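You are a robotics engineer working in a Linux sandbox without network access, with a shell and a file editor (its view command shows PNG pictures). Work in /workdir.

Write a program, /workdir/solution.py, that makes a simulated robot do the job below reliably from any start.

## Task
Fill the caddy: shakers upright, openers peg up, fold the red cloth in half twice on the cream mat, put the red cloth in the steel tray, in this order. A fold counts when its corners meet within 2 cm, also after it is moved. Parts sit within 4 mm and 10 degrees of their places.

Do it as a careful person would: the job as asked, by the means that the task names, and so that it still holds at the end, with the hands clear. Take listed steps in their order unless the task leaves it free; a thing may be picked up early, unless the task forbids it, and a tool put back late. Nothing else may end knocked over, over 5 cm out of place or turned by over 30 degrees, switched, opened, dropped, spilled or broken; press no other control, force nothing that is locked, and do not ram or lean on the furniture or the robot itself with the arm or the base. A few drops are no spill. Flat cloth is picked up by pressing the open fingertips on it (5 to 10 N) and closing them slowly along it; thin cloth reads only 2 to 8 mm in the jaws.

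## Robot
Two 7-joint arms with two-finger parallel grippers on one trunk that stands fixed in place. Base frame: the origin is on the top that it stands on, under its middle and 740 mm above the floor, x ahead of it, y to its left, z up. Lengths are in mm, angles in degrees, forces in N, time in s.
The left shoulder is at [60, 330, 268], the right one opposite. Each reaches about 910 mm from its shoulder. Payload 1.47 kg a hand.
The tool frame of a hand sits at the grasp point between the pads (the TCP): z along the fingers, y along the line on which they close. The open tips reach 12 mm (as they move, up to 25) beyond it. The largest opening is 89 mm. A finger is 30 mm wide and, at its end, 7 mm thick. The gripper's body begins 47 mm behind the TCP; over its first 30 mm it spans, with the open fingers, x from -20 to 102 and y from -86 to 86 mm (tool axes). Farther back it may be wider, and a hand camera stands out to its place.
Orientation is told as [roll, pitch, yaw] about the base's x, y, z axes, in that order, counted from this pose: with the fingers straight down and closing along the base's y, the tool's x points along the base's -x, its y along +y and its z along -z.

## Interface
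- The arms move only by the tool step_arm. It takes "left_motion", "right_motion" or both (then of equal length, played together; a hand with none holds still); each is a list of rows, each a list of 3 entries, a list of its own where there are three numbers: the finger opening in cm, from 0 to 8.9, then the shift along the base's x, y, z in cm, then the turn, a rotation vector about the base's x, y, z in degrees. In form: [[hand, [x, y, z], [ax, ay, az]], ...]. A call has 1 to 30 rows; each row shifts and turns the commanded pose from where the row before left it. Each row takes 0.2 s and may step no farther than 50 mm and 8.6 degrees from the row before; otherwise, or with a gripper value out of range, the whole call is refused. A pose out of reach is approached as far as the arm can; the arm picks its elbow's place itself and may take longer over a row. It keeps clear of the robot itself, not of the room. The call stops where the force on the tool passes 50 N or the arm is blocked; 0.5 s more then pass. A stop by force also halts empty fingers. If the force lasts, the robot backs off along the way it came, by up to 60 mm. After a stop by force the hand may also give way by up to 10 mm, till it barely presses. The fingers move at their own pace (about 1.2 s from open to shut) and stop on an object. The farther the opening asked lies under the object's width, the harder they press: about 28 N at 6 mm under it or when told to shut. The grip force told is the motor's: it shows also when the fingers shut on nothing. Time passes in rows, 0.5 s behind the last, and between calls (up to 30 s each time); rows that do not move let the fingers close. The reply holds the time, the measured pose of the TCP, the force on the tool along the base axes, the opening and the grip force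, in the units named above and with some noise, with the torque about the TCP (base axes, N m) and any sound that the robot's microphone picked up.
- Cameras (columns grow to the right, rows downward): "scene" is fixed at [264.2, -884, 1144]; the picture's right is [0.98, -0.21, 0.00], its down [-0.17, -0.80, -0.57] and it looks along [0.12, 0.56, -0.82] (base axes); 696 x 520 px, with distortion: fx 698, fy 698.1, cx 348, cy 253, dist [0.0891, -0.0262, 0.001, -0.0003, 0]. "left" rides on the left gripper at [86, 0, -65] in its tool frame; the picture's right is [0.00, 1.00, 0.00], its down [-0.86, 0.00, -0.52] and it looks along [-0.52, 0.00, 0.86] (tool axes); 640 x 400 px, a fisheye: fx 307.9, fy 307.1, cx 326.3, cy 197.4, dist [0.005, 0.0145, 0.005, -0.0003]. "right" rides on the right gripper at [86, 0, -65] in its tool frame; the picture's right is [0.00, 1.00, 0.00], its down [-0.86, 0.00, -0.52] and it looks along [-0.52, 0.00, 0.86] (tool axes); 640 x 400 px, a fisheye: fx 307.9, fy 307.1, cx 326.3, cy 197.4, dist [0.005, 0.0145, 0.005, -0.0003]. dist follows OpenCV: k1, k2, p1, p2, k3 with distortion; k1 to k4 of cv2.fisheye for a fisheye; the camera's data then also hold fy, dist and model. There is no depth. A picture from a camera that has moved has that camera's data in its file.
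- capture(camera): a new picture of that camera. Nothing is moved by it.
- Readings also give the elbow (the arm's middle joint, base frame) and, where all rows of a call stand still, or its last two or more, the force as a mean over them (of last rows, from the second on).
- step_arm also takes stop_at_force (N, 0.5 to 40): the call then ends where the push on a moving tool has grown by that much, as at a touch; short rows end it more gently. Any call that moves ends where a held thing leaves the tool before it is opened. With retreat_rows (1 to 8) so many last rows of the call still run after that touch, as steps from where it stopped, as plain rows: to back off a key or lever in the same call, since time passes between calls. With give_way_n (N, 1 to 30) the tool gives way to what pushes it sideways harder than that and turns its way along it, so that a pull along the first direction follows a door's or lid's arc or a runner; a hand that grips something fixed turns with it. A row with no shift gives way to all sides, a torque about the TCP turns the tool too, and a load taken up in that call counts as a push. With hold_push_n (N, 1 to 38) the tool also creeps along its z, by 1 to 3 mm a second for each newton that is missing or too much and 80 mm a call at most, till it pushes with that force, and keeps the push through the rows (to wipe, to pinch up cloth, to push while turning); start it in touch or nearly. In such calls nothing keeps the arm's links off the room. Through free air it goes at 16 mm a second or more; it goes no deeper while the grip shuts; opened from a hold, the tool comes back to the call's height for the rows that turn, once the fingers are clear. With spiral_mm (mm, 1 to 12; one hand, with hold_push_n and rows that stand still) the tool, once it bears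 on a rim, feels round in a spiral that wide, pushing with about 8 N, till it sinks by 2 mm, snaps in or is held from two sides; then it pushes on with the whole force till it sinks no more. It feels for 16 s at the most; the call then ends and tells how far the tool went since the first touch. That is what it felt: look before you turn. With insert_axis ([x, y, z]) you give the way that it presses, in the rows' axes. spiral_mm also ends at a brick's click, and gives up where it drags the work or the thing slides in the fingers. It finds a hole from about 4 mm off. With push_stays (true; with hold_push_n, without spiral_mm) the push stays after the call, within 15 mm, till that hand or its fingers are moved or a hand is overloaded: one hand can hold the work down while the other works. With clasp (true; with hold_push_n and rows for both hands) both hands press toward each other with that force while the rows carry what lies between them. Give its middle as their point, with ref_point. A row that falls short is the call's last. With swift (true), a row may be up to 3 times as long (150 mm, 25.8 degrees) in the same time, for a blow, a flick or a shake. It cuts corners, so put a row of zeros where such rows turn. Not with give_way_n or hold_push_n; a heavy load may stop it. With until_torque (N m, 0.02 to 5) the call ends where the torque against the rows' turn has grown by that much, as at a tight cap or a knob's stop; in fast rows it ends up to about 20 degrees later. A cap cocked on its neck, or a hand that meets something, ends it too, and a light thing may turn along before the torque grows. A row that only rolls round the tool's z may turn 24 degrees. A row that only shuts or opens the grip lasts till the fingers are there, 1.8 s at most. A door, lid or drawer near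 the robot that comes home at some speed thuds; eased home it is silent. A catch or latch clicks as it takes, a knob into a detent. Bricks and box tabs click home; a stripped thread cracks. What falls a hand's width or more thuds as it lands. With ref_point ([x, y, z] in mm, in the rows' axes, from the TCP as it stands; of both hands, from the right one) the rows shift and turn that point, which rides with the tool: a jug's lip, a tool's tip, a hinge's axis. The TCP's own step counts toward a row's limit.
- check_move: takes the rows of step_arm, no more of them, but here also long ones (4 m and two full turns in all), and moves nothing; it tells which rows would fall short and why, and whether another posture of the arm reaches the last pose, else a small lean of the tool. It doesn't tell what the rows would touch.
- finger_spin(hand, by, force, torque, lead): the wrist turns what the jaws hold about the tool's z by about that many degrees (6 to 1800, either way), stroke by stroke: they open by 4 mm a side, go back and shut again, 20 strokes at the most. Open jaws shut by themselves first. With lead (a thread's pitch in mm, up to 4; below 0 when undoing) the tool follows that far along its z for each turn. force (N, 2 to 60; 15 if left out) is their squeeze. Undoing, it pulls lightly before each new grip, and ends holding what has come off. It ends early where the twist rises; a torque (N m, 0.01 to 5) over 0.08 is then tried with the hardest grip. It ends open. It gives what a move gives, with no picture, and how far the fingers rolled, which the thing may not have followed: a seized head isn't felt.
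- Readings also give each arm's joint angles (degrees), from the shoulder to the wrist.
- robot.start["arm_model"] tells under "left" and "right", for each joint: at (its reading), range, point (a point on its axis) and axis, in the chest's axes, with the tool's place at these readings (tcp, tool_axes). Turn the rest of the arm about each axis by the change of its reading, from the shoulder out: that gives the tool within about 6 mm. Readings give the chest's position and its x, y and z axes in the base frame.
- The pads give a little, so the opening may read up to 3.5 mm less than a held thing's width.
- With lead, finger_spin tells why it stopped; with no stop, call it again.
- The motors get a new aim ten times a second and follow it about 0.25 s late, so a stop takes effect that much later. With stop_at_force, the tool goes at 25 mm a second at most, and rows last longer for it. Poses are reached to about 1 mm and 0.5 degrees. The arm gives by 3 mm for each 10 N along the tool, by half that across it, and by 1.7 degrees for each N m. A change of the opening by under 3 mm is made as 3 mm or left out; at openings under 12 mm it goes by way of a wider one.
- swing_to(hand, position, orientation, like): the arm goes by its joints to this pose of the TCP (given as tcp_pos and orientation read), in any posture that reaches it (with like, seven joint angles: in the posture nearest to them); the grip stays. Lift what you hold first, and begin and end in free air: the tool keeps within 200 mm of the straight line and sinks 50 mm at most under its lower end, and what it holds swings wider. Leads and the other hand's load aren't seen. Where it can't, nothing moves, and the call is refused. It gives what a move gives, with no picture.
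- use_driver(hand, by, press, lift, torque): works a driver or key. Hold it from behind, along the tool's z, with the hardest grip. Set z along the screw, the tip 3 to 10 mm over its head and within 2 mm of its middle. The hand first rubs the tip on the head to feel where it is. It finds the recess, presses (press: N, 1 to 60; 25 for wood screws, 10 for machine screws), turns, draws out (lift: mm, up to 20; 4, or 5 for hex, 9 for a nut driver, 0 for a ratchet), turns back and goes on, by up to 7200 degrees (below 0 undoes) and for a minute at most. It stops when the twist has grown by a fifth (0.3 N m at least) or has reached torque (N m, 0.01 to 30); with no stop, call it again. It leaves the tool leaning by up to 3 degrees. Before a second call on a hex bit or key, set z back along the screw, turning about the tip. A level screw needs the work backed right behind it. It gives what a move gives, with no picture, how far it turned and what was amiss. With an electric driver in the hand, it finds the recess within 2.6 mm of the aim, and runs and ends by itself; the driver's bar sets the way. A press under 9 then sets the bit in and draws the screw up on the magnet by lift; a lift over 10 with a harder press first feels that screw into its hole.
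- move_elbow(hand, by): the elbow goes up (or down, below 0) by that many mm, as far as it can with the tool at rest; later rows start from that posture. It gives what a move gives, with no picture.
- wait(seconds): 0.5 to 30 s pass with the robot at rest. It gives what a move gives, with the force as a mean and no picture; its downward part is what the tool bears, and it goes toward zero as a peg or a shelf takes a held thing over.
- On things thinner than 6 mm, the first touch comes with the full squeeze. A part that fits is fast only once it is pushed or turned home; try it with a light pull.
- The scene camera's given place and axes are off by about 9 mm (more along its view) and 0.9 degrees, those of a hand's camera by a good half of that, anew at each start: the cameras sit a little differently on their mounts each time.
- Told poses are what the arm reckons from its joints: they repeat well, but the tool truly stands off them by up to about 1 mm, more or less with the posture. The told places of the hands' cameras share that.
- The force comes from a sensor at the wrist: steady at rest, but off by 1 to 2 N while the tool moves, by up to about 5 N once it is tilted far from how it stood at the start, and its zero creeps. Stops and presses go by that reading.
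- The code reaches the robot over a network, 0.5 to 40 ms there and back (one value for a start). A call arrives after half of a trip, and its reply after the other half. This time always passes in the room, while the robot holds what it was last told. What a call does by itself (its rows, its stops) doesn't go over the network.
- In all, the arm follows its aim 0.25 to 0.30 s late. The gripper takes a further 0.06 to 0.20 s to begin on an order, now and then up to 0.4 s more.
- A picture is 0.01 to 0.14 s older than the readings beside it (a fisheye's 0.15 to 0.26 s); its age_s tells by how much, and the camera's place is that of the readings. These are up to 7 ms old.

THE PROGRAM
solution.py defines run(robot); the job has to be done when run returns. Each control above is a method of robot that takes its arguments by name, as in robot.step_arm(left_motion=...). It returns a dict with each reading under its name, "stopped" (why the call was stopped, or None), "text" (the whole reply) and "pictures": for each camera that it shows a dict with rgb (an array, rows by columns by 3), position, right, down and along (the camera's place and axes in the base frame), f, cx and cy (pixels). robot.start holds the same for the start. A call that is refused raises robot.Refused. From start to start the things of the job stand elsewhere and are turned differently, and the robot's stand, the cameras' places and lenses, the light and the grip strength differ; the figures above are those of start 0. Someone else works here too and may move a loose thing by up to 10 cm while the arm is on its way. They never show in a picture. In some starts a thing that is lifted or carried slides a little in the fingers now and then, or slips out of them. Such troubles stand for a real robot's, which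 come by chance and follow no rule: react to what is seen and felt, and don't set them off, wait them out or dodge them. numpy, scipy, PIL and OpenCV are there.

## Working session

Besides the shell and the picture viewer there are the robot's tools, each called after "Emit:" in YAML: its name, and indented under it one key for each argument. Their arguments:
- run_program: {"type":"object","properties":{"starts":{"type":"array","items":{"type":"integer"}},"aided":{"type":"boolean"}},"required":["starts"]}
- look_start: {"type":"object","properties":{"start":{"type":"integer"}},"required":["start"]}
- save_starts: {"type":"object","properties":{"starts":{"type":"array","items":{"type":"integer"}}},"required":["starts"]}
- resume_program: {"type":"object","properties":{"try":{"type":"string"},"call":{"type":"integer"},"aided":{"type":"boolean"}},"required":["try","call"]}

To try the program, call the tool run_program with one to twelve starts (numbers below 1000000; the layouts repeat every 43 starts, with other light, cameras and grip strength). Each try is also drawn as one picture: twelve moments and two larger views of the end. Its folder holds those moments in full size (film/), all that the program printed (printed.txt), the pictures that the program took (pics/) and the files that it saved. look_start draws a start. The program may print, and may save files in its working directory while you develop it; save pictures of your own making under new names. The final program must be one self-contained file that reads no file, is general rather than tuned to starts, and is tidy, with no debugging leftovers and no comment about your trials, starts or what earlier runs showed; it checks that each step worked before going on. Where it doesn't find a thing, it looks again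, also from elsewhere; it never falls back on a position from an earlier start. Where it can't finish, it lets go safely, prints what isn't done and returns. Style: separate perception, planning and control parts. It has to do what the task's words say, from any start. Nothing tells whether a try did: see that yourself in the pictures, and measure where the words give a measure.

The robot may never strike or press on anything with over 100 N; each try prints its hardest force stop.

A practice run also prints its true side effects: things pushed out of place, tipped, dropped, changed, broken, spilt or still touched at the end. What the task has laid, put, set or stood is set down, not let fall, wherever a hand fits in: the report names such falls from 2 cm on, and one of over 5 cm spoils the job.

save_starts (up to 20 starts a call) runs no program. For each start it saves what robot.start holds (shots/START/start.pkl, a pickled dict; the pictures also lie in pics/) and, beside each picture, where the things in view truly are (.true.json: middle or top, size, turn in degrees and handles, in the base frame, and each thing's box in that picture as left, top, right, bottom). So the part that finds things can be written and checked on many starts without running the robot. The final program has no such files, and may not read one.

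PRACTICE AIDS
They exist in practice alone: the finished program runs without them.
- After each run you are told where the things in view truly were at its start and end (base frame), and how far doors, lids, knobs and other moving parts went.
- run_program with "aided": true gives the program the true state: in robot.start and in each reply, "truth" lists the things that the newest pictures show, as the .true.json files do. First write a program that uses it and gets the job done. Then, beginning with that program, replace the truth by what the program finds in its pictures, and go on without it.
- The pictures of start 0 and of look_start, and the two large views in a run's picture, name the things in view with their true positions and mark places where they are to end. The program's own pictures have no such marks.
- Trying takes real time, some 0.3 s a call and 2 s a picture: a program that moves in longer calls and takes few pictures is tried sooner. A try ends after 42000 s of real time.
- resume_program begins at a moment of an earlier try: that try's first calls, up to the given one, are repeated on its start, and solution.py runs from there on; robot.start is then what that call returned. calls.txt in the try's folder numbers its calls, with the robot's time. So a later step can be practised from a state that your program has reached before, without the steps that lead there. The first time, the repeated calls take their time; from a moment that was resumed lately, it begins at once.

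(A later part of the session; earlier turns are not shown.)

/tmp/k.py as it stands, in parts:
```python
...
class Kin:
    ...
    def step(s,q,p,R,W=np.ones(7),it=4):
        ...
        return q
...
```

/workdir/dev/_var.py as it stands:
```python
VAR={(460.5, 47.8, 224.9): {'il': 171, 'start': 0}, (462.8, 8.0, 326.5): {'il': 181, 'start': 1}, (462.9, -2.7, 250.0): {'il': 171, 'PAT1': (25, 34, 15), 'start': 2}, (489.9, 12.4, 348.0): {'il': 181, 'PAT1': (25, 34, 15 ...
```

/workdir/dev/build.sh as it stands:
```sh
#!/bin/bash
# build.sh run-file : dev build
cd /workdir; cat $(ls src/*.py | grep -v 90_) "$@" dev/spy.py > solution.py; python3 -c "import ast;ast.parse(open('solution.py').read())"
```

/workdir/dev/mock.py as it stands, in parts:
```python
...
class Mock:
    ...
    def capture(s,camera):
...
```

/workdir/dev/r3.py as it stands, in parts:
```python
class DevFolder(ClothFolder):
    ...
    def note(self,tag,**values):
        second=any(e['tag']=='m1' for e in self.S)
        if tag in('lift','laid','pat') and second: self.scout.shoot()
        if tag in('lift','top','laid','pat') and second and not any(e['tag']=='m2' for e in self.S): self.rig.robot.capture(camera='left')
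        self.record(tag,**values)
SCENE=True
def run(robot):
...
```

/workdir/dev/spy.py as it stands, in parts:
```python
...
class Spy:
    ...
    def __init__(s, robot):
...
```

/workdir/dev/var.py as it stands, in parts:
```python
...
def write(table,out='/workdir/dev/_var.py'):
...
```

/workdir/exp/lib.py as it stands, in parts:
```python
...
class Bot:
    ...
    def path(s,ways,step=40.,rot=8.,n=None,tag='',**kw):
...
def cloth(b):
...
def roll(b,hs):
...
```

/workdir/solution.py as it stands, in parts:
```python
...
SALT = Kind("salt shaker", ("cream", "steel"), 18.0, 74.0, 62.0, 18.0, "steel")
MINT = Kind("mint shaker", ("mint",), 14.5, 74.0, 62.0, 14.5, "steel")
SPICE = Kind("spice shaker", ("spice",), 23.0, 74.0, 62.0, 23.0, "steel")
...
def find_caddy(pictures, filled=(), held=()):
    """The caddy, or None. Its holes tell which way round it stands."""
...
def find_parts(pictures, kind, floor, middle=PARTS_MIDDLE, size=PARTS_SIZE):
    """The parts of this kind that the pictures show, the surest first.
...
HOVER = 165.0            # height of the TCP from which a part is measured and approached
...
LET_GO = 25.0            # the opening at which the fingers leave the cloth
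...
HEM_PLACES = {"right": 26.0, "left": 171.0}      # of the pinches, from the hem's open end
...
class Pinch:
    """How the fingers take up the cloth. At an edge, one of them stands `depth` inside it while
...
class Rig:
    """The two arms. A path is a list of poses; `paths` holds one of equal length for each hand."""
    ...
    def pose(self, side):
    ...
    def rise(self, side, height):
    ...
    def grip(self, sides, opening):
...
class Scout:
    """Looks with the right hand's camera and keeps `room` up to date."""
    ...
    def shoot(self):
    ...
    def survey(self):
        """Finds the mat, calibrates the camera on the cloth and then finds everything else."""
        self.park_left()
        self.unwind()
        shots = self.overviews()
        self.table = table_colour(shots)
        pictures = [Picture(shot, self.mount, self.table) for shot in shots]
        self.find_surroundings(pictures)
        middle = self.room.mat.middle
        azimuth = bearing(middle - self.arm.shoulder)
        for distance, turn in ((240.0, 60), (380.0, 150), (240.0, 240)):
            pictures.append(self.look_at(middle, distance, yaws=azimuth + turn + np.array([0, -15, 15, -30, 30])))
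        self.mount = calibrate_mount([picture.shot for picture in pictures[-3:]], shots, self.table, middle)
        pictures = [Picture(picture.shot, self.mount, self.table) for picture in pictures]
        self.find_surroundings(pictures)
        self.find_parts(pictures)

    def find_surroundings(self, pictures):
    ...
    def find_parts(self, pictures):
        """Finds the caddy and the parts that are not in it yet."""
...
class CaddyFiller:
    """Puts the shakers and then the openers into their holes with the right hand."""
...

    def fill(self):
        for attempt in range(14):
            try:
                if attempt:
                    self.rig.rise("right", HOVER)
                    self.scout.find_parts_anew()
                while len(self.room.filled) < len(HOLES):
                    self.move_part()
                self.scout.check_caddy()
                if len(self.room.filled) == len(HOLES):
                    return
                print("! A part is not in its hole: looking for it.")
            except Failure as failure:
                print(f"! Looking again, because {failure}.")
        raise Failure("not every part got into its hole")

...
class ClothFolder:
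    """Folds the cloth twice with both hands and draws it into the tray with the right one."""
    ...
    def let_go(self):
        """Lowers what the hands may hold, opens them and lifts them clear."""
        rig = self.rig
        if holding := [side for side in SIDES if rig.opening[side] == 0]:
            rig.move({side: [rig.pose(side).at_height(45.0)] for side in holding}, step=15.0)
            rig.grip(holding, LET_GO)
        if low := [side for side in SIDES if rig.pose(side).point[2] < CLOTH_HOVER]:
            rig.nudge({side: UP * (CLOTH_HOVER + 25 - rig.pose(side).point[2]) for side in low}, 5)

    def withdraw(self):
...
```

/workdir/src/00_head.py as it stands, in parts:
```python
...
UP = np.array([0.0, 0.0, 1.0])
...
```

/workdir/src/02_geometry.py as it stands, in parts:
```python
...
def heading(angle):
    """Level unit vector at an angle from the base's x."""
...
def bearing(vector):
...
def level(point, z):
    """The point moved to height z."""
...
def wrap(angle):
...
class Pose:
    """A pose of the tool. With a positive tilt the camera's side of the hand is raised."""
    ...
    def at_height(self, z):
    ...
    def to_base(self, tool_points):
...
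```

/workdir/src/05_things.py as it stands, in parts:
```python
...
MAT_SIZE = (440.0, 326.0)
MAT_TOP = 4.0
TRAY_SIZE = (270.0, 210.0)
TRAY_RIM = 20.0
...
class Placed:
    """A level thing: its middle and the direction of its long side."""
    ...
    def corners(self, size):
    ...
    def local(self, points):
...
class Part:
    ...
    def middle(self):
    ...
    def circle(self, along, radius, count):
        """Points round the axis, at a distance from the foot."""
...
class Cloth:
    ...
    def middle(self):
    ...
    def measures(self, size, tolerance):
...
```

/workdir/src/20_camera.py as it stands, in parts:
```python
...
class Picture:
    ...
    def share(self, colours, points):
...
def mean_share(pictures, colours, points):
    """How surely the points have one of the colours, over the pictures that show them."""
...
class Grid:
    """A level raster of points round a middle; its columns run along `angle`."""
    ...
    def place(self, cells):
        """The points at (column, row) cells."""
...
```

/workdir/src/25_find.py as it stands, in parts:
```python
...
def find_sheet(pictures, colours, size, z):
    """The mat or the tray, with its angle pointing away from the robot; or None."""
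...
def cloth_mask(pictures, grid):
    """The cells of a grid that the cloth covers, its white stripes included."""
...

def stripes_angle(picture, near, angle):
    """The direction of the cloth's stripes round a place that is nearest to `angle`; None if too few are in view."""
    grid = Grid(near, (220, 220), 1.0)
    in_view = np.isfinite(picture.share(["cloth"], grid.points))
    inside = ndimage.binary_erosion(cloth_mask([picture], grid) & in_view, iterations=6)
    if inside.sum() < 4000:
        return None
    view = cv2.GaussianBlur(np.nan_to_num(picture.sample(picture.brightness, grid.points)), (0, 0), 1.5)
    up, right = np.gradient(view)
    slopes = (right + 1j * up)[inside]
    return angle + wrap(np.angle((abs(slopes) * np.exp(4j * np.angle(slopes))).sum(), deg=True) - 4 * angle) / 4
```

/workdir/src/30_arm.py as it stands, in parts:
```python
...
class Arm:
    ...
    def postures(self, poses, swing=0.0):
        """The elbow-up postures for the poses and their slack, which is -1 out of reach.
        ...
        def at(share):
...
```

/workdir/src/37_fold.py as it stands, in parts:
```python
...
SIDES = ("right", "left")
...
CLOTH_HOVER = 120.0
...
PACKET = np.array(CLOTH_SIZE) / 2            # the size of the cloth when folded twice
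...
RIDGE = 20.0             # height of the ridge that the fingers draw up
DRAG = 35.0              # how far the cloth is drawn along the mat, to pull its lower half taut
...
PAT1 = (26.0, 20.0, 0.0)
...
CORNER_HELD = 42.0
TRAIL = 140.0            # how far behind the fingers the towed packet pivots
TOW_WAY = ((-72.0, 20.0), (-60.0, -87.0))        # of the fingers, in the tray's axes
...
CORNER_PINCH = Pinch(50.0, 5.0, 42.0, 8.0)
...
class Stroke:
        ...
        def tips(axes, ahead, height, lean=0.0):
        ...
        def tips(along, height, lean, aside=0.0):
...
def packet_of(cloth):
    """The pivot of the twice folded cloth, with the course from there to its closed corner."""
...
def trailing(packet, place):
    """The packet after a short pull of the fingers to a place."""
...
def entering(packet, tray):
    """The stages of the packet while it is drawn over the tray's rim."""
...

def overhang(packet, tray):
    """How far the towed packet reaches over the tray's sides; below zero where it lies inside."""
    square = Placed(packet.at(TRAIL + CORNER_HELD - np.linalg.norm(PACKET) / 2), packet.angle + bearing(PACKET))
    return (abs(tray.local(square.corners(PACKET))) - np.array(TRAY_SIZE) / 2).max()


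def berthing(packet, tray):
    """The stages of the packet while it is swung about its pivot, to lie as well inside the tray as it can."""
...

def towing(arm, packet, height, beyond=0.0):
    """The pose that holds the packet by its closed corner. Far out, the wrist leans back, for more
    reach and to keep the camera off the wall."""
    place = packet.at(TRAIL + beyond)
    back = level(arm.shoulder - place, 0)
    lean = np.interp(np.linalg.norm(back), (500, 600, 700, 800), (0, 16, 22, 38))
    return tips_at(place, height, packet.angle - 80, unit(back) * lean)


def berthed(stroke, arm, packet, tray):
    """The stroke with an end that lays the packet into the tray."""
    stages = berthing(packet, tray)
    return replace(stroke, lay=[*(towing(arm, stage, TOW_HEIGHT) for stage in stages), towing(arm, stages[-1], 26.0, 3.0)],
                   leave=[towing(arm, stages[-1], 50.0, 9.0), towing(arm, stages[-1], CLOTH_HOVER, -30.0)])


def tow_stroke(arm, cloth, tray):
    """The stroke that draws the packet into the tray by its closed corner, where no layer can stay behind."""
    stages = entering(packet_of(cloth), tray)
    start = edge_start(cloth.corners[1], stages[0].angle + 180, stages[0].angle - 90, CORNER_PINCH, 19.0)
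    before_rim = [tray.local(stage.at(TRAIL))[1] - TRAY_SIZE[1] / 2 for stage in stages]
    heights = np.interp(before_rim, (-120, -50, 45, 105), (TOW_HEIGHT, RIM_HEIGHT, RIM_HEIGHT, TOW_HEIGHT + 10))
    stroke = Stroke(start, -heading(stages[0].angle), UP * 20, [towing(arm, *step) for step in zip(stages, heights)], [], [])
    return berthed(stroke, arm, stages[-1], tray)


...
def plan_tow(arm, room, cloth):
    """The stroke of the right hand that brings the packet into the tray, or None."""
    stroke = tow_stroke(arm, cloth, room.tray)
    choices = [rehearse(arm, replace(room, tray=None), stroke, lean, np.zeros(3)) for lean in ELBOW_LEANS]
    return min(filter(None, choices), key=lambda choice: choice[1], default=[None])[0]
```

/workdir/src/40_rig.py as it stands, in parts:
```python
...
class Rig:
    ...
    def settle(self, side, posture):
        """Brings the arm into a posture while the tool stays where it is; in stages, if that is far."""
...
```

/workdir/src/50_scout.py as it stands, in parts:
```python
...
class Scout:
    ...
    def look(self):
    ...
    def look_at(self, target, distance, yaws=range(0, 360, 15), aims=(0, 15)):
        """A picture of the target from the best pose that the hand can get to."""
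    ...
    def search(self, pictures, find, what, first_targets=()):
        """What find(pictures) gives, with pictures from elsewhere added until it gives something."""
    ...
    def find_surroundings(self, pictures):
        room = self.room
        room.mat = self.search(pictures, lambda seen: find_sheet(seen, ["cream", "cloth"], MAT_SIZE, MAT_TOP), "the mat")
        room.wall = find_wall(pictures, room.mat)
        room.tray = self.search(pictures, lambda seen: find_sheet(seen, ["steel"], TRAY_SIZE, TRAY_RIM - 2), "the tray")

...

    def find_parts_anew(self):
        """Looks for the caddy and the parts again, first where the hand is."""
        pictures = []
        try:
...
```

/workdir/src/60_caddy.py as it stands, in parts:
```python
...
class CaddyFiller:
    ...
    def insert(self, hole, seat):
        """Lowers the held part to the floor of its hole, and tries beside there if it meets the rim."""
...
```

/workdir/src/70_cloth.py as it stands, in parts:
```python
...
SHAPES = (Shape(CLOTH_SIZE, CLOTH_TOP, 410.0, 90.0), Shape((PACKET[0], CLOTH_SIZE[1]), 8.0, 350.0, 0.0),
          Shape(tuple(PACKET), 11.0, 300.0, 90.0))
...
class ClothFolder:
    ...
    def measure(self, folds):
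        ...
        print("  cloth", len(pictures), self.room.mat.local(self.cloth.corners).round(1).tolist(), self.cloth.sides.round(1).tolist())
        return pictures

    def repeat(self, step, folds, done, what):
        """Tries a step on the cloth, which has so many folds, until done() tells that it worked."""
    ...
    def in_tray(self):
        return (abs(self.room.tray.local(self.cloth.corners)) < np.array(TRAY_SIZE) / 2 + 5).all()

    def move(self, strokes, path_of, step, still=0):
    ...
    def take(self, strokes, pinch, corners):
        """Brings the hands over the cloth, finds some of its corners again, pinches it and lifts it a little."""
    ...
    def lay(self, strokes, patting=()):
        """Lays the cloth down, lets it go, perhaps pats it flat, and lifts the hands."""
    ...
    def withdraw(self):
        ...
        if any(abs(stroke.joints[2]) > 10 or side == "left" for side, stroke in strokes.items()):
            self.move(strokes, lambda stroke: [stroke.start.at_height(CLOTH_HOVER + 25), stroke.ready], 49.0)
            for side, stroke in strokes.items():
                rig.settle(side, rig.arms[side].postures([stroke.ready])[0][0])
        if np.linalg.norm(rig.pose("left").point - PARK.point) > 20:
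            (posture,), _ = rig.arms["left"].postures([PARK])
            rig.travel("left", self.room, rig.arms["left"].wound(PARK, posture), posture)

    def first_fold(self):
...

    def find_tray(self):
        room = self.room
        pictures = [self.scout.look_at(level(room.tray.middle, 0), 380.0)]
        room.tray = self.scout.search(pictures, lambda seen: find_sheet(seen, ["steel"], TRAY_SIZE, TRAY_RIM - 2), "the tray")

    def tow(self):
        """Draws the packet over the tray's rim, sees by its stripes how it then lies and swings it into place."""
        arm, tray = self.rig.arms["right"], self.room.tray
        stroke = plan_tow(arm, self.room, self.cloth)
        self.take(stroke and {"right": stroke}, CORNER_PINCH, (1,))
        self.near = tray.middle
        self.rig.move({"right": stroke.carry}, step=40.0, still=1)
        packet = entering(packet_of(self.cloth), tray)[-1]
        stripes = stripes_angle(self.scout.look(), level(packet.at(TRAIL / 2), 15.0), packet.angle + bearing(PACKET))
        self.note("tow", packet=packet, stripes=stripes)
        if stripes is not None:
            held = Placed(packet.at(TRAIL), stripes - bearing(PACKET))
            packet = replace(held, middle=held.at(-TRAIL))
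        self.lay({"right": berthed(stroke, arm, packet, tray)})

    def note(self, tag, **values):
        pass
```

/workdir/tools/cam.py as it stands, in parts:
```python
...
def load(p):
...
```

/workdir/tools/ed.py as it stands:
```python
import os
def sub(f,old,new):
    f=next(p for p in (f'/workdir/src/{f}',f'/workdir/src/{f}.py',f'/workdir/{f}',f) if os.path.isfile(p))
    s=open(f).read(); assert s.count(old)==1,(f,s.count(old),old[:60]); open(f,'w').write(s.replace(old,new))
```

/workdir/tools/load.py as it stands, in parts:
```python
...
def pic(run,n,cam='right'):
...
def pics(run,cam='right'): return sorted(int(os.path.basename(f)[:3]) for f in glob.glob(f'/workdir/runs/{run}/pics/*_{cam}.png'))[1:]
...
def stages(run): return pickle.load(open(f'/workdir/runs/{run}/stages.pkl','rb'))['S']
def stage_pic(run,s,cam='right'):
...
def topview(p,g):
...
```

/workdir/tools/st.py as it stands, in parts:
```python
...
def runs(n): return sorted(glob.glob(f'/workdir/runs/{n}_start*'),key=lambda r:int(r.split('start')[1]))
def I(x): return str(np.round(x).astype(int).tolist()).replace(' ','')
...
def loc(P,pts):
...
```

```bash
cd /workdir; python3 - <<'E'
import sys; sys.path.insert(0,'tools')
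from ed import sub
sub('37_fold','CREASE_LEADS = {"right": -1.5, "left": 4.0} ','CREASE_LEADS = {"right": -2.0, "left": 2.5} ')
sub('37_fold','PAT1 = (26.0, 20.0, 0.0)','END1 = (22.0, 15.0, 14.0, 15.0)')
sub('37_fold','''tips(goal, -DRAG - RIDGE, 22, 15), tips(goal, 0, 14, 15)],
                     leave=[tips(goal, *PAT1), tips(goal, PAT1[0], CLOTH_HOVER)])''','''tips(goal, -DRAG - RIDGE, *END1[:2]), tips(goal, 0, *END1[2:])],
                     leave=[tips(goal, 25, END1[2] + 20, END1[3]), tips(goal, 25, CLOTH_HOVER)])''')
sub('70_cloth','self.lay(strokes, SIDES if PAT1[1] < 30 else ())','self.lay(strokes)')
sub('37_fold','HEM_HELD = 33.0','HEM_HELD = 28.0')
sub('37_fold','HEM_DRIFT = 3.0','HEM_DRIFT = 4.5')
sub('37_fold','"left": 171.0}','"left": 180.0}')
sub('37_fold','PAT = (7.0, 5.0, 5.0)','PAT = (11.0, 5.0, 5.0)')
sub('37_fold','(-60.0, -87.0))','(-60.0, -76.0))')
sub('70_cloth','self.cloth.measures(SHAPES[2].size, 20)','self.cloth.measures(SHAPES[2].size, 30)')
E
python3 tools/p.py 0 2 5 14 22 4 9 13 "END1=(22,30,14,30)" 0 2 5 14 22 4 9 13  "END1=(22,40,16,40)" 0 2 5 14 22 4 9 13 2>&1 | cut -c1-130
```

```text
0 [429.  30.] 0 end [140.  10.] 4.5s [-12,-5,94] [-13,-5,93] | 2.5 [-12,0,-100] [53,71,62] | [33,-3,-18]
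2 [429. -20.] 0 end [140.  10.] 3.6s [-10,-5,93] [-6,-3,93] | 1.5 [-16,2,-100] [59,72,64] | [27,-3,-21]
5 [379. -20.] 0 end [140.  10.] 3.9s [-22,-7,94] [-15,-5,94] | 1.5 [-26,6,-103] [52,71,69] | [19,-3,-18]
14 [379.  30.] 0 end [140.  10.] 3.1s [-18,-6,94] [-22,-7,94] | 1.9 [-21,3,-101] [47,74,67] | [25,-3,-14]
22 [429. -70.] 0 end [110.  10.] 6.1s [-16,-5,93] [-6,-3,94] | 2.0 [-36,-44,-103] [64,77,69] | [17,-2,-23]
4 [353. -29.] 45 end [200.  10.] 13.7s [0,-4,67] [-34,1,9] | 2.8 [40,88,-116] [16,0,75] | [29,-2,-52]
9 [282. -29.] 45 end [170.   9.] 11.5s [-16,-5,73] [-42,2,21] | 4.6 [-24,-62,-119] [4,0,83] | [15,-2,-46]
13 [282.  42.] 45 end [200.  10.] 16.0s [-3,-4,78] [-76,37,115] | 3.5 [9,81,-127] [-1,-1,71] | [32,-2,-43]
END1=(22,30,14,30)
0 [429.  30.] 0 end [140.  10.] 5.3s [-12,-5,94] [-13,-5,93] | 2.5 [-12,0,-100] [53,71,62] | [33,-3,-18]
2 [429. -20.] 0 end [140.  10.] 4.8s [-10,-5,93] [-6,-3,93] | 1.5 [-16,2,-100] [59,72,64] | [27,-3,-21]
5 [379. -20.] 0 end [140.  10.] 4.1s [-22,-7,94] [-15,-5,94] | 1.5 [-26,6,-103] [52,71,69] | [19,-3,-18]
14 [379.  30.] 0 end [140.  10.] 4.6s [-18,-6,94] [-22,-7,94] | 1.9 [-21,3,-101] [47,74,67] | [25,-3,-14]
22 [429. -70.] 0 end [110.  10.] 8.3s [-16,-5,93] [-6,-3,94] | 2.0 [-36,-44,-103] [64,77,69] | [17,-2,-23]
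4 [353. -29.] 45 end [80. 10.] 16.5s [0,-4,67] [-34,1,9] | 3.3 [-36,-65,-120] [13,0,88] | [7,-1,-51]
9 NONE
13 NONE
END1=(22,40,16,40)
0 [429.  30.] 0 end [110.  10.] 5.4s [-12,-5,94] [-13,-5,93] | 2.5 [-18,2,-100] [49,72,65] | [28,-3,-16]
2 [429. -20.] 0 end [110.  10.] 5.3s [-10,-5,93] [-6,-3,93] | 1.5 [-22,4,-102] [55,71,67] | [22,-3,-19]
5 [379. -20.] 0 end [110.  10.] 5.1s [-22,-7,94] [-15,-5,94] | 1.5 [-33,7,-104] [49,73,72] | [14,-2,-16]
14 [379.  30.] 0 end [110.  10.] 4.9s [-18,-6,94] [-22,-7,94] | 1.5 [-27,4,-102] [45,77,70] | [20,-3,-12]
22 [429. -70.] 0 end [80. 10.] 11.2s [-16,-5,93] [-6,-3,94] | 1.8 [-33,9,-106] [58,72,72] | [12,-2,-22]
4 [353. -29.] 45 end [80. 10.] 9.2s [0,-4,67] [-34,1,9] | 3.3 [-36,-65,-120] [13,0,88] | [7,-1,-51]
9 NONE
13 NONE
```

```bash
cd /workdir; cat > tools/towfit.py <<'E'
import sys; sys.path.insert(0,'/workdir/tools')
from load import *
from st import runs,I,loc
D=[]
for n in sys.argv[1:]:
  for r in runs(n):
    run=r.split('/')[-1]
    try: S=stages(run)
    except Exception: continue
    log=pickle.load(open(r+'/log.pkl','rb'))
    for i,s in enumerate(S):
        if s['tag']=='tow' and len(S)>i+2 and s['stripes'] is not None:
            T=s['tray']; P=Pose(**s['poses'][0]); p=P.point; R=P.axes; tips=[p+R[:,2]*25]
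            for n_,name,kw,rep in log:
                if s['n']<n_<=S[i+1]['n'] and name=='step_arm':
                    for w,d,t in kw['right_motion']:
                        p=p+np.array(d)*10; R=Rotation.from_rotvec(t,degrees=True).as_matrix()@R; tips.append(p+R[:,2]*25)
            h=loc(T,S[i+2]['t']['corners']); e=np.roll(h,-1,0)-h
            ori=np.angle((np.linalg.norm(e,axis=1)*np.exp(4j*np.arctan2(e[:,1],e[:,0]))).sum(),deg=True)/4
            D.append((run,loc(T,np.array(tips)),wrap(s['stripes']-bearing(PACKET)-T['angle']),(h.max(0)+h.min(0))/2,ori,wrap(s['packet']['angle']-T['angle'])))
def predict(x,d):
    T,bias,back,side,ob,gain=x; tips=d[1]; a=d[5]+gain*(d[2]-d[5])+bias; piv=tips[0]-heading(a)[:2]*T
    for p,q in zip(tips,tips[1:]):
        for t in np.linspace(p,q,5)[1:]:
            a=bearing(t-piv); piv=t-heading(a)[:2]*T
    c=tips[-1]-heading(a)[:2]*back+heading(a+90)[:2]*side
    return np.r_[c-d[3],(a+bearing(PACKET)+ob-d[4])*1.5]
f=lambda x:np.concatenate([predict(x,d) for d in D])
x0=[140,0,80,0,0,1]; print('old',f(x0).reshape(-1,3).mean(0).round(1),f(x0).reshape(-1,3).std(0).round(1))
r=least_squares(f,x0,loss='soft_l1',f_scale=8); print(r.x.round(2),f(r.x).reshape(-1,3).std(0).round(1))
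for name,g in (('T,bias,back',lambda y:[*y,0,0,1]),('T,back',lambda y:[y[0],0,y[2],0,0,1])):
    r=least_squares(lambda y:f(g(y)),x0[:3],loss='soft_l1',f_scale=8); e=f(g(r.x)).reshape(-1,3); print(name,r.x.round(1),e.mean(0).round(1),e.std(0).round(1))
print([(d[0][1:3]+d[0][9:],I(predict(g(r.x),d))) for d in D])
E
python3 tools/towfit.py 027 028
```

```text
old [-3.1 13.3 -4.3] [ 7.2 11.7  6.2]
[100.16   3.86  70.56   7.8  -12.1    2.22] [6.6 9.1 6.3]
T,bias,back [390.3  41.9  71.6] [1.2 3.9 2.3] [6.6 9.8 6.1]
T,back [128.5  30.2  71. ] [1.7 4.  1.9] [ 7.5 12.2  6.7]
[('270', '[0,6,-1]'), ('271', '[9,10,1]'), ('272', '[0,6,0]'), ('274', '[3,16,3]'), ('275', '[-19,-14,16]'), ('279', '[-2,11,1]'), ('2712', '[6,-3,9]'), ('2713', '[4,10,-1]'), ('2714', '[4,6,4]'), ('2722', '[15,7,0]'), ('2723', '[1,13,-2]'), ('280', '[5,6,-1]'), ('281', '[2,-22,10]'), ('282', '[-4,-3,7]'), ('283', '[14,14,4]'), ('284', '[4,14,-1]'), ('2812', '[3,8,-4]'), ('2813', '[-10,-16,3]'), ('2814', '[-3,0,-1]'), ('2822', '[10,29,-18]'), ('2823', '[-5,-15,11]')]
```

```bash
cd /workdir; cat > /tmp/v.py <<'E'
import sys; sys.path.insert(0,'/workdir/tools')
from load import *
ims=[]
for run in ('028_start0','028_start1','028_start4','028_start13','028_start22','027_start9'):
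    S=stages(run); s=[s for s in S if s['tag']=='tow'][0]; p=stage_pic(run,s); T=Placed(**s['tray'])
    g=Grid(level(T.at(-50,0),8),(330,330),1.0,T.angle); im=topview(p,g).copy()
    for c in np.array(s['t']['corners'],float):
        u=T.local(c)-(-50,0)+165; cv2.circle(im,(int(u[0]),int(u[1])),3,(0,255,255),-1)
    ims.append(im[::-1])
cv2.imwrite('/tmp/v.png',np.vstack([np.hstack(ims[:3]),np.hstack(ims[3:])]))
E
python3 /tmp/v.py
```

```text
(no output)
```

View /tmp/v.png

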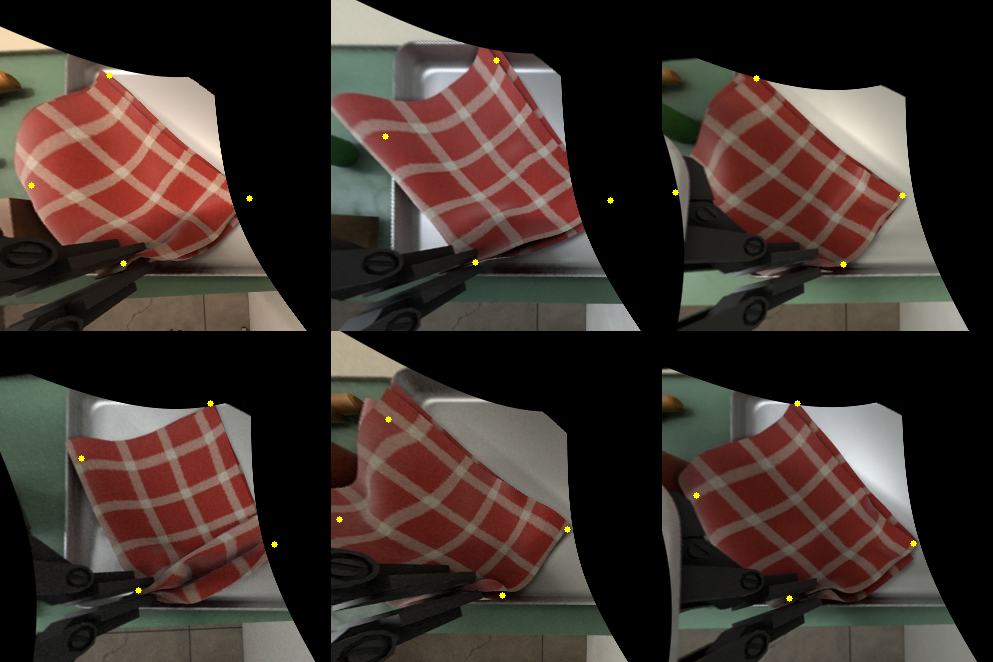

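```bash
cd /workdir; cat > tools/towfit2.py <<'E'
import sys; sys.path.insert(0,'/workdir/tools')
from load import *
from st import runs,I,loc
def open_edge(picture, packet):
    """edge farthest out on the left of the course"""
    grid = Grid(level(packet.at(TRAIL-80,30), 8.0), (300, 300), 1.0, packet.angle)
    mask=cloth_mask([picture], grid); in_view = np.isfinite(picture.share(["cloth"], grid.points))
    rim = mask & in_view & ~ndimage.binary_erosion(mask) & ndimage.binary_erosion(in_view, iterations=3)
    pts=grid.points[rim]-packet.at(TRAIL); best=(0,0,0)
    for a in np.arange(-35,36,1.0):
        d=pts@heading(packet.angle+bearing(PACKET)+90+a); h,e=np.histogram(d,np.arange(70,171,1.0)); h=np.convolve(h,[1,2,3,3,3,2,1],'same')
        best=max(best,(h.max(),a,e[h.argmax()]))
    return best
D=[]
for n in sys.argv[1:]:
  for r in runs(n):
    run=r.split('/')[-1]
    try: S=stages(run)
    except Exception: continue
    for i,s in enumerate(S):
        if s['tag']=='tow' and len(S)>i+2 and s['stripes'] is not None:
            T=s['tray']; pk=Placed(**s['packet']); q,a,d=open_edge(stage_pic(run,s),pk)
            tip=lambda x:loc(T,Pose(**x['poses'][0]).to_base(UP*25))
            h=loc(T,S[i+2]['t']['corners']); e=np.roll(h,-1,0)-h
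            ori=np.angle((np.linalg.norm(e,axis=1)*np.exp(4j*np.arctan2(e[:,1],e[:,0]))).sum(),deg=True)/4
            c=(h.max(0)+h.min(0))/2; st=wrap(s['stripes']-T['angle']); ed=wrap(pk.angle+bearing(PACKET)+a-T['angle'])
            D.append([st,ed,d,*tip(S[i+1]),*(c-tip(S[i+1])),ori]); print(run[1:3]+run[9:],q,I(D[-1]),S[i-1]['w'][0])
D=np.array(D)
for k,nm in((5,'dx'),(6,'dy'),(7,'ori')):
    for cols in ([0],[1],[2],[1,2]):
        A=np.c_[D[:,cols]-D[:,cols].mean(0),np.ones(len(D))]; x=np.linalg.lstsq(A,D[:,k],rcond=None)[0]; print(nm,cols,x.round(2),(A@x-D[:,k]).std().round(1))
print(D.mean(0).round())
E
python3 tools/towfit2.py 027 028
```

```text
270 386 [-52,-46,101,71,-46,-62,28,8] 6.8
271 422 [-47,-46,97,59,-46,-72,25,6] 6.3
272 354 [-43,-41,104,55,-52,-62,28,7] 10.0
274 409 [-53,-51,96,70,-47,-64,19,5] 6.8
275 288 [-55,-65,105,74,-44,-44,48,-3] 3.9
279 404 [-50,-50,100,68,-46,-61,23,6] 6.4
2712 261 [-59,-59,108,77,-40,-67,39,-1] 2.8
2713 399 [-43,-41,106,56,-53,-66,25,8] 6.9
2714 264 [-49,-49,105,65,-46,-67,27,5] 6.5
2722 420 [-42,-42,94,55,-48,-78,25,9] 4.8
2723 354 [-60,-53,107,76,-40,-61,23,7] 7.7
280 357 [-45,-42,101,59,-46,-69,27,9] 7.2
281 214 [-58,-58,121,77,-40,-64,56,0] 3.6
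282 341 [-52,-50,105,71,-47,-59,37,3] 7.7
283 423 [-53,-53,92,71,-46,-76,21,4] 4.8
284 333 [-38,-40,96,49,-56,-66,19,9] 6.8
2812 313 [-55,-50,103,74,-44,-65,27,9] 6.0
2813 270 [-70,-68,122,94,-37,-51,52,3] 4.1
2814 355 [-41,-38,104,56,-50,-60,32,10] 6.1
2822 368 [-37,-42,88,50,-55,-73,4,21] 6.4
2823 293 [-63,-64,123,79,-37,-55,52,-3] 4.0
dx [0] [ -0.49 -63.86] 6.6
dx [1] [ -0.55 -63.86] 6.2
dx [2] [  0.54 -63.86] 6.0
dx [1, 2] [ -0.31   0.35 -63.86] 5.7
dy [0] [-1.03 30.24] 9.2
dy [1] [-1.07 30.24] 8.7
dy [2] [ 1.24 30.24] 5.8
dy [1, 2] [-0.38  1.   30.24] 5.3
ori [0] [0.43 5.88] 3.6
ori [1] [0.46 5.88] 3.3
ori [2] [-0.37  5.88] 3.9
ori [1, 2] [ 0.37 -0.14  5.88] 3.1
[-51. -50. 104.  67. -46. -64.  30.   6.]
```

```bash
cd /workdir; python3 - <<'E'
import sys,re; sys.path.insert(0,'tools')
from ed import sub
s=open('src/25_find.py').read(); i=s.index('def stripes_angle')
open('src/25_find.py','w').write(s[:i]+'''def edge_distance(picture, point, direction):
    """How far from a point the cloth's straight edge lies that faces roughly in a direction; None if it is not in view."""
    grid = Grid(point + heading(direction) * 80, (260, 340), 1.0, direction)
    inside, in_view = cloth_mask([picture], grid), np.isfinite(picture.share(["cloth"], grid.points))
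    outline = grid.points[inside & ~ndimage.binary_erosion(inside) & ndimage.binary_erosion(in_view, iterations=3)]
    distances = np.arange(70.0, 160.0)
    spans = (outline - point) @ np.array([heading(direction + turn) for turn in range(-35, 36)]).T
    votes = np.array([np.clip(4 - abs(spans - distance), 0, 3).sum(axis=0).max() for distance in distances])
    return distances[votes.argmax()] if votes.max() > 150 else None
''')
s=open('src/37_fold.py').read(); i=s.index('def overhang'); j=s.index('def towing')
open('src/37_fold.py','w').write(s[:i]+s[j:])
sub('37_fold','''def berthed(stroke, arm, packet, tray):
    """The stroke with an end that lays the packet into the tray."""
    stages = berthing(packet, tray)
''','''def berthed(stroke, arm, packet, tray, breadth):
    """The stroke with an end that swings the packet square into the tray and lays it down there.
    `breadth` is the distance of its long open edge from the fingers."""
    end = trailing(packet, tray.at(BERTH[0], BERTH[1] - breadth))
    stages = [Placed(*stage) for stage in zip(np.linspace(packet.middle, end.middle, 5), np.linspace(packet.angle, end.angle, 5))]
''')
sub('37_fold','return berthed(stroke, arm, stages[-1], tray)','return berthed(stroke, arm, stages[-1], tray, BREADTH)')
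sub('37_fold','TRAIL = 140.0 ','TRAIL = 125.0 ')
sub('37_fold','''(-60.0, -76.0))        # of the fingers, in the tray's axes
''','''(-50.0, -68.0))        # of the fingers, in the tray's axes
BERTH = (64.0, 74.0)     # where the fingers end along the tray, and the packet's long open edge across it
BREADTH = 104.0          # how far that edge usually is from the fingers
''')
sub('37_fold','''    stroke = tow_stroke(arm, cloth, room.tray)
''','''    if abs(outreach(room.tray, cloth.corners[1])) < 25:      # the fingers would press on the rim
        return None
    stroke = tow_stroke(arm, cloth, room.tray)
''')
sub('37_fold','''def towing(''','''def outreach(tray, points):
    """How far the points reach over the tray's sides; below zero where all lie inside."""
    return (abs(tray.local(points)) - np.array(TRAY_SIZE) / 2).max()


def towing(''')
s=open('src/70_cloth.py').read(); i=s.index('    def find_tray'); j=s.index('    def note')
open('src/70_cloth.py','w').write(s[:i]+'''    def tow(self):
        """Draws the packet over the tray's rim, sees how it then lies and swings it into place."""
        self.scout.check_tray()
        arm, tray = self.rig.arms["right"], self.room.tray
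        stroke = plan_tow(arm, self.room, self.cloth)
        self.take(stroke and {"right": stroke}, CORNER_PINCH, (1,))
        self.near = tray.middle
        self.rig.move({"right": stroke.carry}, step=40.0, still=1)
        packet = entering(packet_of(self.cloth), tray)[-1]
        breadth = edge_distance(self.scout.look(), level(packet.at(TRAIL), 8.0), packet.angle + bearing(PACKET) + 90)
        self.note("tow", packet=packet, breadth=breadth, stripes=0)
        self.lay({"right": berthed(stroke, arm, packet, tray, breadth or BREADTH)})

'''+s[j:])
sub('70_cloth','''        return (abs(self.room.tray.local(self.cloth.corners)) < np.array(TRAY_SIZE) / 2 + 5).all()
''','''        self.scout.check_tray()
        return outreach(self.room.tray, self.cloth.corners) < 8
''')
sub('70_cloth','''        return pictures

''','''
''')
sub('70_cloth','''            self.move(strokes, lambda stroke: [stroke.start.at_height(CLOTH_HOVER + 25), stroke.ready], 49.0)
            for side, stroke in strokes.items():
                rig.settle(side, rig.arms[side].postures([stroke.ready])[0][0])
''','''            try:
                self.move(strokes, lambda stroke: [stroke.start.at_height(CLOTH_HOVER + 25), stroke.ready], 49.0)
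                for side, stroke in strokes.items():
                    rig.settle(side, rig.arms[side].postures([stroke.ready])[0][0])
            except Failure as failure:
                print(f"! The hands take another way back, because {failure}.")
''')
sub('50_scout','''    def find_parts_anew(self):''','''    def check_tray(self):
        """Looks at the tray again, which may have the cloth in it."""
        room = self.room
        pictures = [self.look_at(level(room.tray.middle, 0), 360.0)]
        room.tray = self.search(pictures, find_tray, "the tray")
        print("  tray", room.tray.middle.round(1), round(room.tray.angle, 1))

    def find_parts_anew(self):''')
sub('50_scout','lambda seen: find_sheet(seen, ["cream", "cloth"], MAT_SIZE, MAT_TOP), "the mat")','find_mat, "the mat")')
sub('50_scout','lambda seen: find_sheet(seen, ["steel"], TRAY_SIZE, TRAY_RIM - 2), "the tray")','find_tray, "the tray")')
E
sed -n '/^def find_box/,/^def find_sheet/p' src/25_find.py; grep -n "def cloth_mask" -A14 src/25_find.py; sed -n '/^COLOURS/,/^def table_colour/p' src/20_camera.py | head -90
```

```text
def find_box(pictures, colours, size, z, margin):
    """The best place for a box of these colours and height z, and how well it fits (up to 1)."""
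    grid = Grid(level(WORK_MIDDLE, z), WORK_SIZE, min(size[1] / 22, 5.0))
    view = np.minimum(*(mean_share(pictures, colours, grid.points - UP * drop) for drop in (0, z)))
    found = []
    for angle in range(-90, 90, 3):
        along, across = kernel_axes(np.hypot(*size) / 2 + margin, grid.pitch, angle)
        inside = (abs(along) <= size[0] / 2) & (abs(across) <= size[1] / 2)
        cell, score = peak(correlate(view, contrast_kernel(inside, margin, grid.pitch)))
        found.append((score, Placed(grid.place(cell), angle)))
    score, box = max(found, key=lambda item: item[0])
    return box, score


def box_outline(size, spacing=5.0):
    """Points round a rectangle and the outward normals there, in the rectangle's own axes."""
    points, normals = [], []
    for normal in np.array([[1, 0], [-1, 0], [0, 1], [0, -1]]):
        side = abs(normal[::-1]) @ size / 2 - 4
        for offset in np.linspace(-side, side, int(2 * side / spacing)):
            points.append(normal * size / 2 + offset * normal[::-1])
            normals.append(normal)
    return np.array(points), np.array(normals, float)


def fit_edges(pictures, guess, points, normals, step_across, reaches):
    """Lays a level outline on the edges in the pictures; also tells the share that fits.

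    step_across(picture, profiles) gives a value along each outward profile; an edge is
    where that value falls most steeply.
    """
    thing = guess
    for reach in reaches:
        offsets = np.linspace(-reach - 1, reach + 1, int(8 * (reach + 1)) + 1)
        outward = Placed(np.zeros(3), thing.angle).at(*normals.T)
        profiles = thing.at(*points.T)[:, None] + offsets[:, None] * outward[:, None]
        edges, index, shown = [], [], 0
        for picture in pictures:
            values = step_across(picture, profiles)
            in_view = np.isfinite(values).all(axis=1)
            falls = np.nan_to_num(values[:, :-8] - values[:, 8:])
            steepest = falls.argmax(axis=1)
            sure = in_view & (falls.max(axis=1) > 0.06) & (steepest > 0) & (steepest < falls.shape[1] - 1)
            edges.append(profiles[sure, steepest[sure] + 4])
            index.append(np.flatnonzero(sure))
            shown += in_view.sum()
        edges, index = np.concatenate(edges), np.concatenate(index)
        if len(index) < 30:
            return guess, 0.0

        def placed(x):
            return Placed(level(x, guess.middle[2]), x[2])

        def misses(x):
            return ((placed(x).local(edges) - points[index]) * normals[index]).sum(axis=1)

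        fit = least_squares(misses, [*thing.middle[:2], thing.angle], loss="cauchy", f_scale=reach / 5)
        thing = placed(fit.x)
    return thing, float((abs(fit.fun) < reaches[-1] / 2).sum() / shown)


def find_sheet(pictures, colours, size, z):
290:def cloth_mask(pictures, grid):
291-    """The cells of a grid that the cloth covers, its white stripes included."""
292-    red = (mean_share(pictures, ["cloth"], grid.points) > 0.5).astype(np.uint8)
293-    red = cv2.morphologyEx(red, cv2.MORPH_OPEN, np.ones((int(4 / grid.pitch) | 1,) * 2, np.uint8))
294-    bridge = cv2.getStructuringElement(cv2.MORPH_ELLIPSE, (int(30 / grid.pitch) | 1,) * 2)
295-    labels, count = ndimage.label(cv2.morphologyEx(red, cv2.MORPH_CLOSE, bridge))
296-    if not count:
297-        return np.zeros_like(red, bool)
298-    return ndimage.binary_fill_holes(labels == 1 + np.argmax(np.bincount(labels.ravel())[1:]))
299-
300-
301-def find_wall(pictures, mat):
302-    """The table's end behind the mat, where the wall stands; its angle points into the wall."""
303-    ahead = Placed(level(mat.middle, 0), mat.angle)
304-    distances = np.arange(MAT_SIZE[0] / 2 + 20, 900, 4.0)
COLOURS = {
    "table": ((0.00, 0.00), (0.05, 0.05)),
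    "cream": ((0.24, 0.03), (0.05, 0.04)),
    "steel": ((0.22, 0.13), (0.05, 0.04)),
    "wood": ((0.47, -0.16), (0.06, 0.07)),
    "orange": ((0.55, -0.48), (0.08, 0.12)),
    "spice": ((0.92, -0.18), (0.16, 0.08)),
    "mint": ((-0.32, -0.50), (0.12, 0.16)),
    "cloth": ((0.90, 0.06), (0.28, 0.05)),
}


def log_colours(rgb):
    """Per pixel: log(R/G), log(B/G) and log(G)."""
    red, green, blue = cv2.split(np.log(cv2.GaussianBlur(rgb.astype(np.float32), (0, 0), 0.9) + 6))
    return np.dstack([red - green, blue - green, green])


def table_colour(shots):
```

```bash
cd /workdir; python3 - <<'E'
import sys,re; sys.path.insert(0,'tools')
from ed import sub
sub('25_find','''def hidden(eye''','''def find_mat(pictures):
    return find_sheet(pictures, ["cream", "cloth"], MAT_SIZE, MAT_TOP)


def find_tray(pictures):
    """The tray, which may have the cloth in it; or None."""
    tray = find_sheet(pictures, ["steel", "cloth"], TRAY_SIZE, TRAY_RIM - 2)
    if tray is None or mean_share(pictures, ["steel"], Grid(tray.middle, TRAY_SIZE, 5.0, tray.angle).points).mean() < 0.15:
        return find_sheet(pictures, ["steel"], TRAY_SIZE, TRAY_RIM - 2)
    return tray


def hidden(eye''')
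E
cat > /tmp/t.py <<'E'
import sys; sys.path.insert(0,'/workdir/tools')
from load import *
from st import runs,I
for r in runs('028')+runs('027'):
    run=r.split('/')[-1]
    try: S=stages(run)
    except Exception: continue
    for i,s in enumerate(S):
        if s['tag']=='tow' and len(S)>i+2:
            T=Placed(**s['tray']); p=stage_pic(run,S[i+2]); t=find_tray([p]); pk=Placed(**s['packet'])
            P=[pic(run,n) for n in pics(run)[:2]]; t0=find_tray(P)
            print(run[1:3]+run[9:], t and I([*T.local(t.middle),wrap(t.angle-T.angle)]), t and round(mean_share([p], ["steel"], Grid(t.middle, TRAY_SIZE, 5.0, t.angle).points).mean(),2), t0 and I([*T.local(t0.middle),wrap(t0.angle-T.angle)]), edge_distance(stage_pic(run,s),level(pk.at(140),8),pk.angle+bearing(PACKET)+90),end=' | ')
E
python3 /tmp/t.py
```

```text
280 [3,0,0] 0.52 [0,0,0] 101.0 | 281 [-3,-1,-1] 0.49 [0,1,0] 123.0 | 282 [3,1,0] 0.51 [0,0,0] 105.0 | 283 [2,1,0] 0.51 [-1,0,0] 93.0 | 284 [3,1,1] 0.53 [-2,-3,1] 96.0 | 2812 [3,0,0] 0.49 [0,0,0] 103.0 | 2813 [-3,-2,0] 0.53 [-1,-1,0] 123.0 | 2814 [3,-1,0] 0.47 [0,0,0] 105.0 | 2822 [1,2,0] 0.54 [0,0,0] 91.0 | 2823 [3,-1,0] 0.4 [-1,0,0] 123.0 | 270 [3,1,0] 0.5 [0,0,0] 100.0 | 271 [1,1,-1] 0.52 [0,1,0] 97.0 | 272 [2,1,0] 0.51 [0,0,0] 105.0 | 274 [0,-2,1] 0.52 [-1,-2,1] 96.0 | 275 [0,1,0] 0.48 [0,0,0] 107.0 | 279 [-2,-1,0] 0.48 [0,0,0] 102.0 | 2712 [3,1,0] 0.47 [0,0,0] 108.0 | 2713 [-2,-2,0] 0.51 [-1,0,1] 106.0 | 2714 [3,1,0] 0.47 [0,0,0] 107.0 | 2722 [1,1,0] 0.52 [0,0,0] 95.0 | 2723 [1,0,0] 0.51 [0,0,0] 106.0 | 
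```

```bash
cd /workdir; python3 - <<'E'
import sys,re; sys.path.insert(0,'tools')
from ed import sub
sub('50_scout','''        """Finds the mat, calibrates the camera on the cloth and then finds everything else."""''','''        """Finds the mat, calibrates the camera on the cloth and measures the surroundings; gives the pictures."""''')
sub('50_scout','''        self.find_surroundings(pictures)
        self.find_parts(pictures)
''','''        self.find_surroundings(pictures)
        return pictures
''')
sub('60_caddy','''    def fill(self):
        for attempt in range(14):
            try:
                if attempt:
                    self.rig.rise("right", HOVER)
                    self.scout.find_parts_anew()
''','''    def fill(self, pictures):
        """Fills the caddy, going by the pictures until something turns out to be elsewhere."""
        for attempt in range(14):
            try:
                if attempt:
                    self.rig.rise("right", HOVER)
                    self.scout.find_parts_anew()
                else:
                    self.scout.find_parts(pictures)
''')
sub('70_cloth','''            rig.move({side: [rig.pose(side).at_height(45.0)] for side in holding}, step=15.0)
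            rig.grip(holding, LET_GO)
''','''            try:
                rig.move({side: [rig.pose(side).at_height(45.0)] for side in holding}, step=15.0)
            finally:
                rig.grip(holding, LET_GO)
''')
open('src/90_run.py','w').write('''

# ---------------------------------------------------------------- the job

def attempt(what, step, *arguments):
    """Does a step of the job and tells whether it worked; if not, prints what is left undone."""
    try:
        step(*arguments)
    except Failure as failure:
        print(f"Not done: {what}, because {failure}.")
        return False
    return True


def run(robot):
    rig = Rig(robot)
    scout = Scout(rig)
    try:
        pictures = scout.survey()
    except Failure as failure:
        print(f"Not done: the whole job, because {failure}.")
        return
    folder = ClothFolder(rig, scout)
    filled = attempt("filling the caddy", CaddyFiller(rig, scout).fill, pictures)
    folded = attempt("folding the cloth and putting it in the tray", folder.fold_twice)
    if folded and attempt("putting the cloth in the tray", folder.put_in_tray) and filled:
        print("Done: the caddy is filled and the cloth lies folded in the tray.")
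''')
s=open('dev/r3.py').read(); i=s.index('SCENE=True')
s=s[:i].replace("    S=[]\n","    S=[]\n    def __init__(self,rig,scout):\n        super().__init__(rig,scout); pickle.dump((scout.mount, scout.table), open('mount.pkl','wb'))\n")
s=s.replace("        if tag in('lift','laid','pat') and second: self.scout.shoot()\n        if tag in('lift','top','laid','pat') and second and not any(e['tag']=='m2' for e in self.S): self.rig.robot.capture(camera='left')\n","        if tag in('lift','laid','pat') and SPY.truth: self.scout.shoot()\n")
open('dev/r4.py','w').write(s+'''ClothFolder=DevFolder
_real=run
def run(robot):
    global VARIANT
    VARIANT=v=VAR.get(tuple(robot.start['left_tcp_pos']),{}); print(v)
    for k,x in v.items():
        if k=='ir': HEM_PLACES['right']=x
        elif k=='il': HEM_PLACES['left']=x
        elif k=='hem': globals()['HEM_PINCH']=Pinch(*x)
        elif k=='corner': globals()['CORNER_PINCH']=Pinch(x[0]+8,x[2],x[0],x[1])
        elif k=='nocaddy':
            def parts(self,pictures):
                room=self.room; room.caddy=find_caddy(pictures); room.loose=tuple(p for kind in (SALT,MINT,SPICE) for p in find_parts(pictures,kind,room.floor)[:1])
            CaddyFiller.fill=parts
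        elif k!='start': assert k in globals(); globals()[k]=x
    _real(robot)
''')
open('dev/build.sh','w').write('''#!/bin/bash
cd /workdir; cat src/*.py dev/r4.py dev/_var.py dev/spy.py > solution.py; python3 -c "import ast;ast.parse(open('solution.py').read())"
''')
E
cat dev/var.py; cat tools/mk.py | head -30; ls shots | tr '\n' ' '
```

```text
import pickle,sys
def write(table,out='/workdir/dev/_var.py'):
    V={tuple(pickle.load(open(f'/workdir/shots/{s}/start.pkl','rb'))['left_tcp_pos']):dict(v,start=s) for s,v in table.items()}
    assert len(V)==len(table); open(out,'w').write('\nVAR='+repr(V)+'\n'); print(list(table))
# kinematic mock of the control with perception stubbed
import sys,os,pickle; sys.path.insert(0,'/workdir/dev'); sys.path.insert(0,'/workdir/tools'); os.chdir('/workdir')
import p, load, mock, numpy as np, time
G=load.G
for st in sys.argv[1:]:
    if '=' in st: exec(st,G); continue
    st=int(st)
    start,room,cloth,c=p.setup(st); t=time.time()
    m=mock.Mock(st,G,mock.CL); rig=G['Rig'](m); scout=G['Scout'](rig); scout.room=room; scout.look=lambda:None; scout.park_left(); scout.unwind()
    G['cloth_reach']=lambda *a:1.0; G['cloth_shift']=lambda *a:np.zeros(3); G['stripes_angle']=lambda pic,near,angle:angle-8
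    f=G['ClothFolder'](rig,scout); n=[0]
    def fc(seen,near,angle):
        n[0]+=1
        return cloth if n[0]==1 else G['Cloth'](G['Placed'](near if n[0]<4 else room.tray.middle,angle).corners(G['SHAPES'][min(n[0]-1,2)].size))
    G['find_cloth']=fc; G['print']=lambda *a: print(*a) if a[0].startswith('!') else None
    f.fold_twice(); f.put_in_tray(); print(st,'ok',round(m.st['time']),round(time.time()-t))
0 1 10 11 12 13 14 15 16 17 18 19 2 20 21 22 23 24 25 26 27 28 29 3 30 31 32 33 34 35 36 37 38 39 4 40 41 42 43 44 45 46 47 48 49 5 50 51 52 53 54 55 56 57 58 59 6 7 8 9 
```

```bash
cd /workdir; sed -i "s/G\['stripes_angle'\]=lambda pic,near,angle:angle-8/G['edge_distance']=lambda *a:120.; G['find_tray']=lambda *a:room.tray/" tools/mk.py; sed -i "s/f.fold_twice()/f.rig.width=lambda s:7.0; f.fold_twice()/" tools/mk.py; timeout 550 python3 tools/mk.py 0 22 4 13 "END1=(60,20,55,20)" 13 "END1=(60,15,55,15)" 12 2>&1 | tail -20
python3 - <<'E'
import sys; sys.path.insert(0,'dev'); import var
E=lambda *a:dict(END1=a)
var.write({43:E(22,30,14,30),44:E(22,40,16,40),45:E(35,30,30,30),46:E(45,15,40,15),48:E(45,30,40,30),57:E(60,30,55,30),49:E(30,40,25,40),47:E(45,15,40,15),52:E(34,15,28,15),55:E(60,15,55,15),56:E(60,20,55,20),50:{}})
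E
dev/build.sh
```

```text
0 ok 109 10
MOCK short left Pose(point=array([ 527.5       , -191.24391184,  145.        ]), yaw=np.float64(180.0), tilt=np.float64(0.0), roll=np.float64(-3.9999999999999547)) [ 35.  72.  60.  30. -57.  96.  61.]
22 ok 114 16
4 ok 119 25
13 ok 109 21
! Trying again, because the hands cannot get at the cloth.
! Trying again, because the hands cannot get at the cloth.
13 ok 45 15
12 ok 118 22
[43, 44, 45, 46, 48, 57, 49, 47, 52, 55, 56, 50]
```

```bash
cd /workdir; python3 - <<'E'
import sys; sys.path.insert(0,'dev'); sys.path.insert(0,'tools'); import var
from ed import sub
sub('70_cloth','stroke.start.at_height(CLOTH_HOVER + 25), stroke.ready]','stroke.start.at_height(CLOTH_HOVER), stroke.ready]')
E=lambda *a:dict(END1=a)
var.write({43:E(22,30,14,30),44:E(22,40,16,40),45:E(35,30,30,30),46:E(45,15,40,15),48:E(45,30,40,30),57:E(60,30,55,30),49:E(30,40,25,40),47:E(45,15,40,15),52:E(34,15,28,15),55:E(60,15,55,15),56:E(60,5,55,5),50:{}})
E
dev/build.sh; python3 tools/p.py "END1=(60,5,55,5)" 13
```

```text
[43, 44, 45, 46, 48, 57, 49, 47, 52, 55, 56, 50]
END1=(60,5,55,5)
13 [282.  42.] 45 end [200.  10.] 15.9s [-3,-4,78] [-76,37,115] | 3.5 [9,81,-127] [-1,-1,71] | [32,-2,-43]
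```

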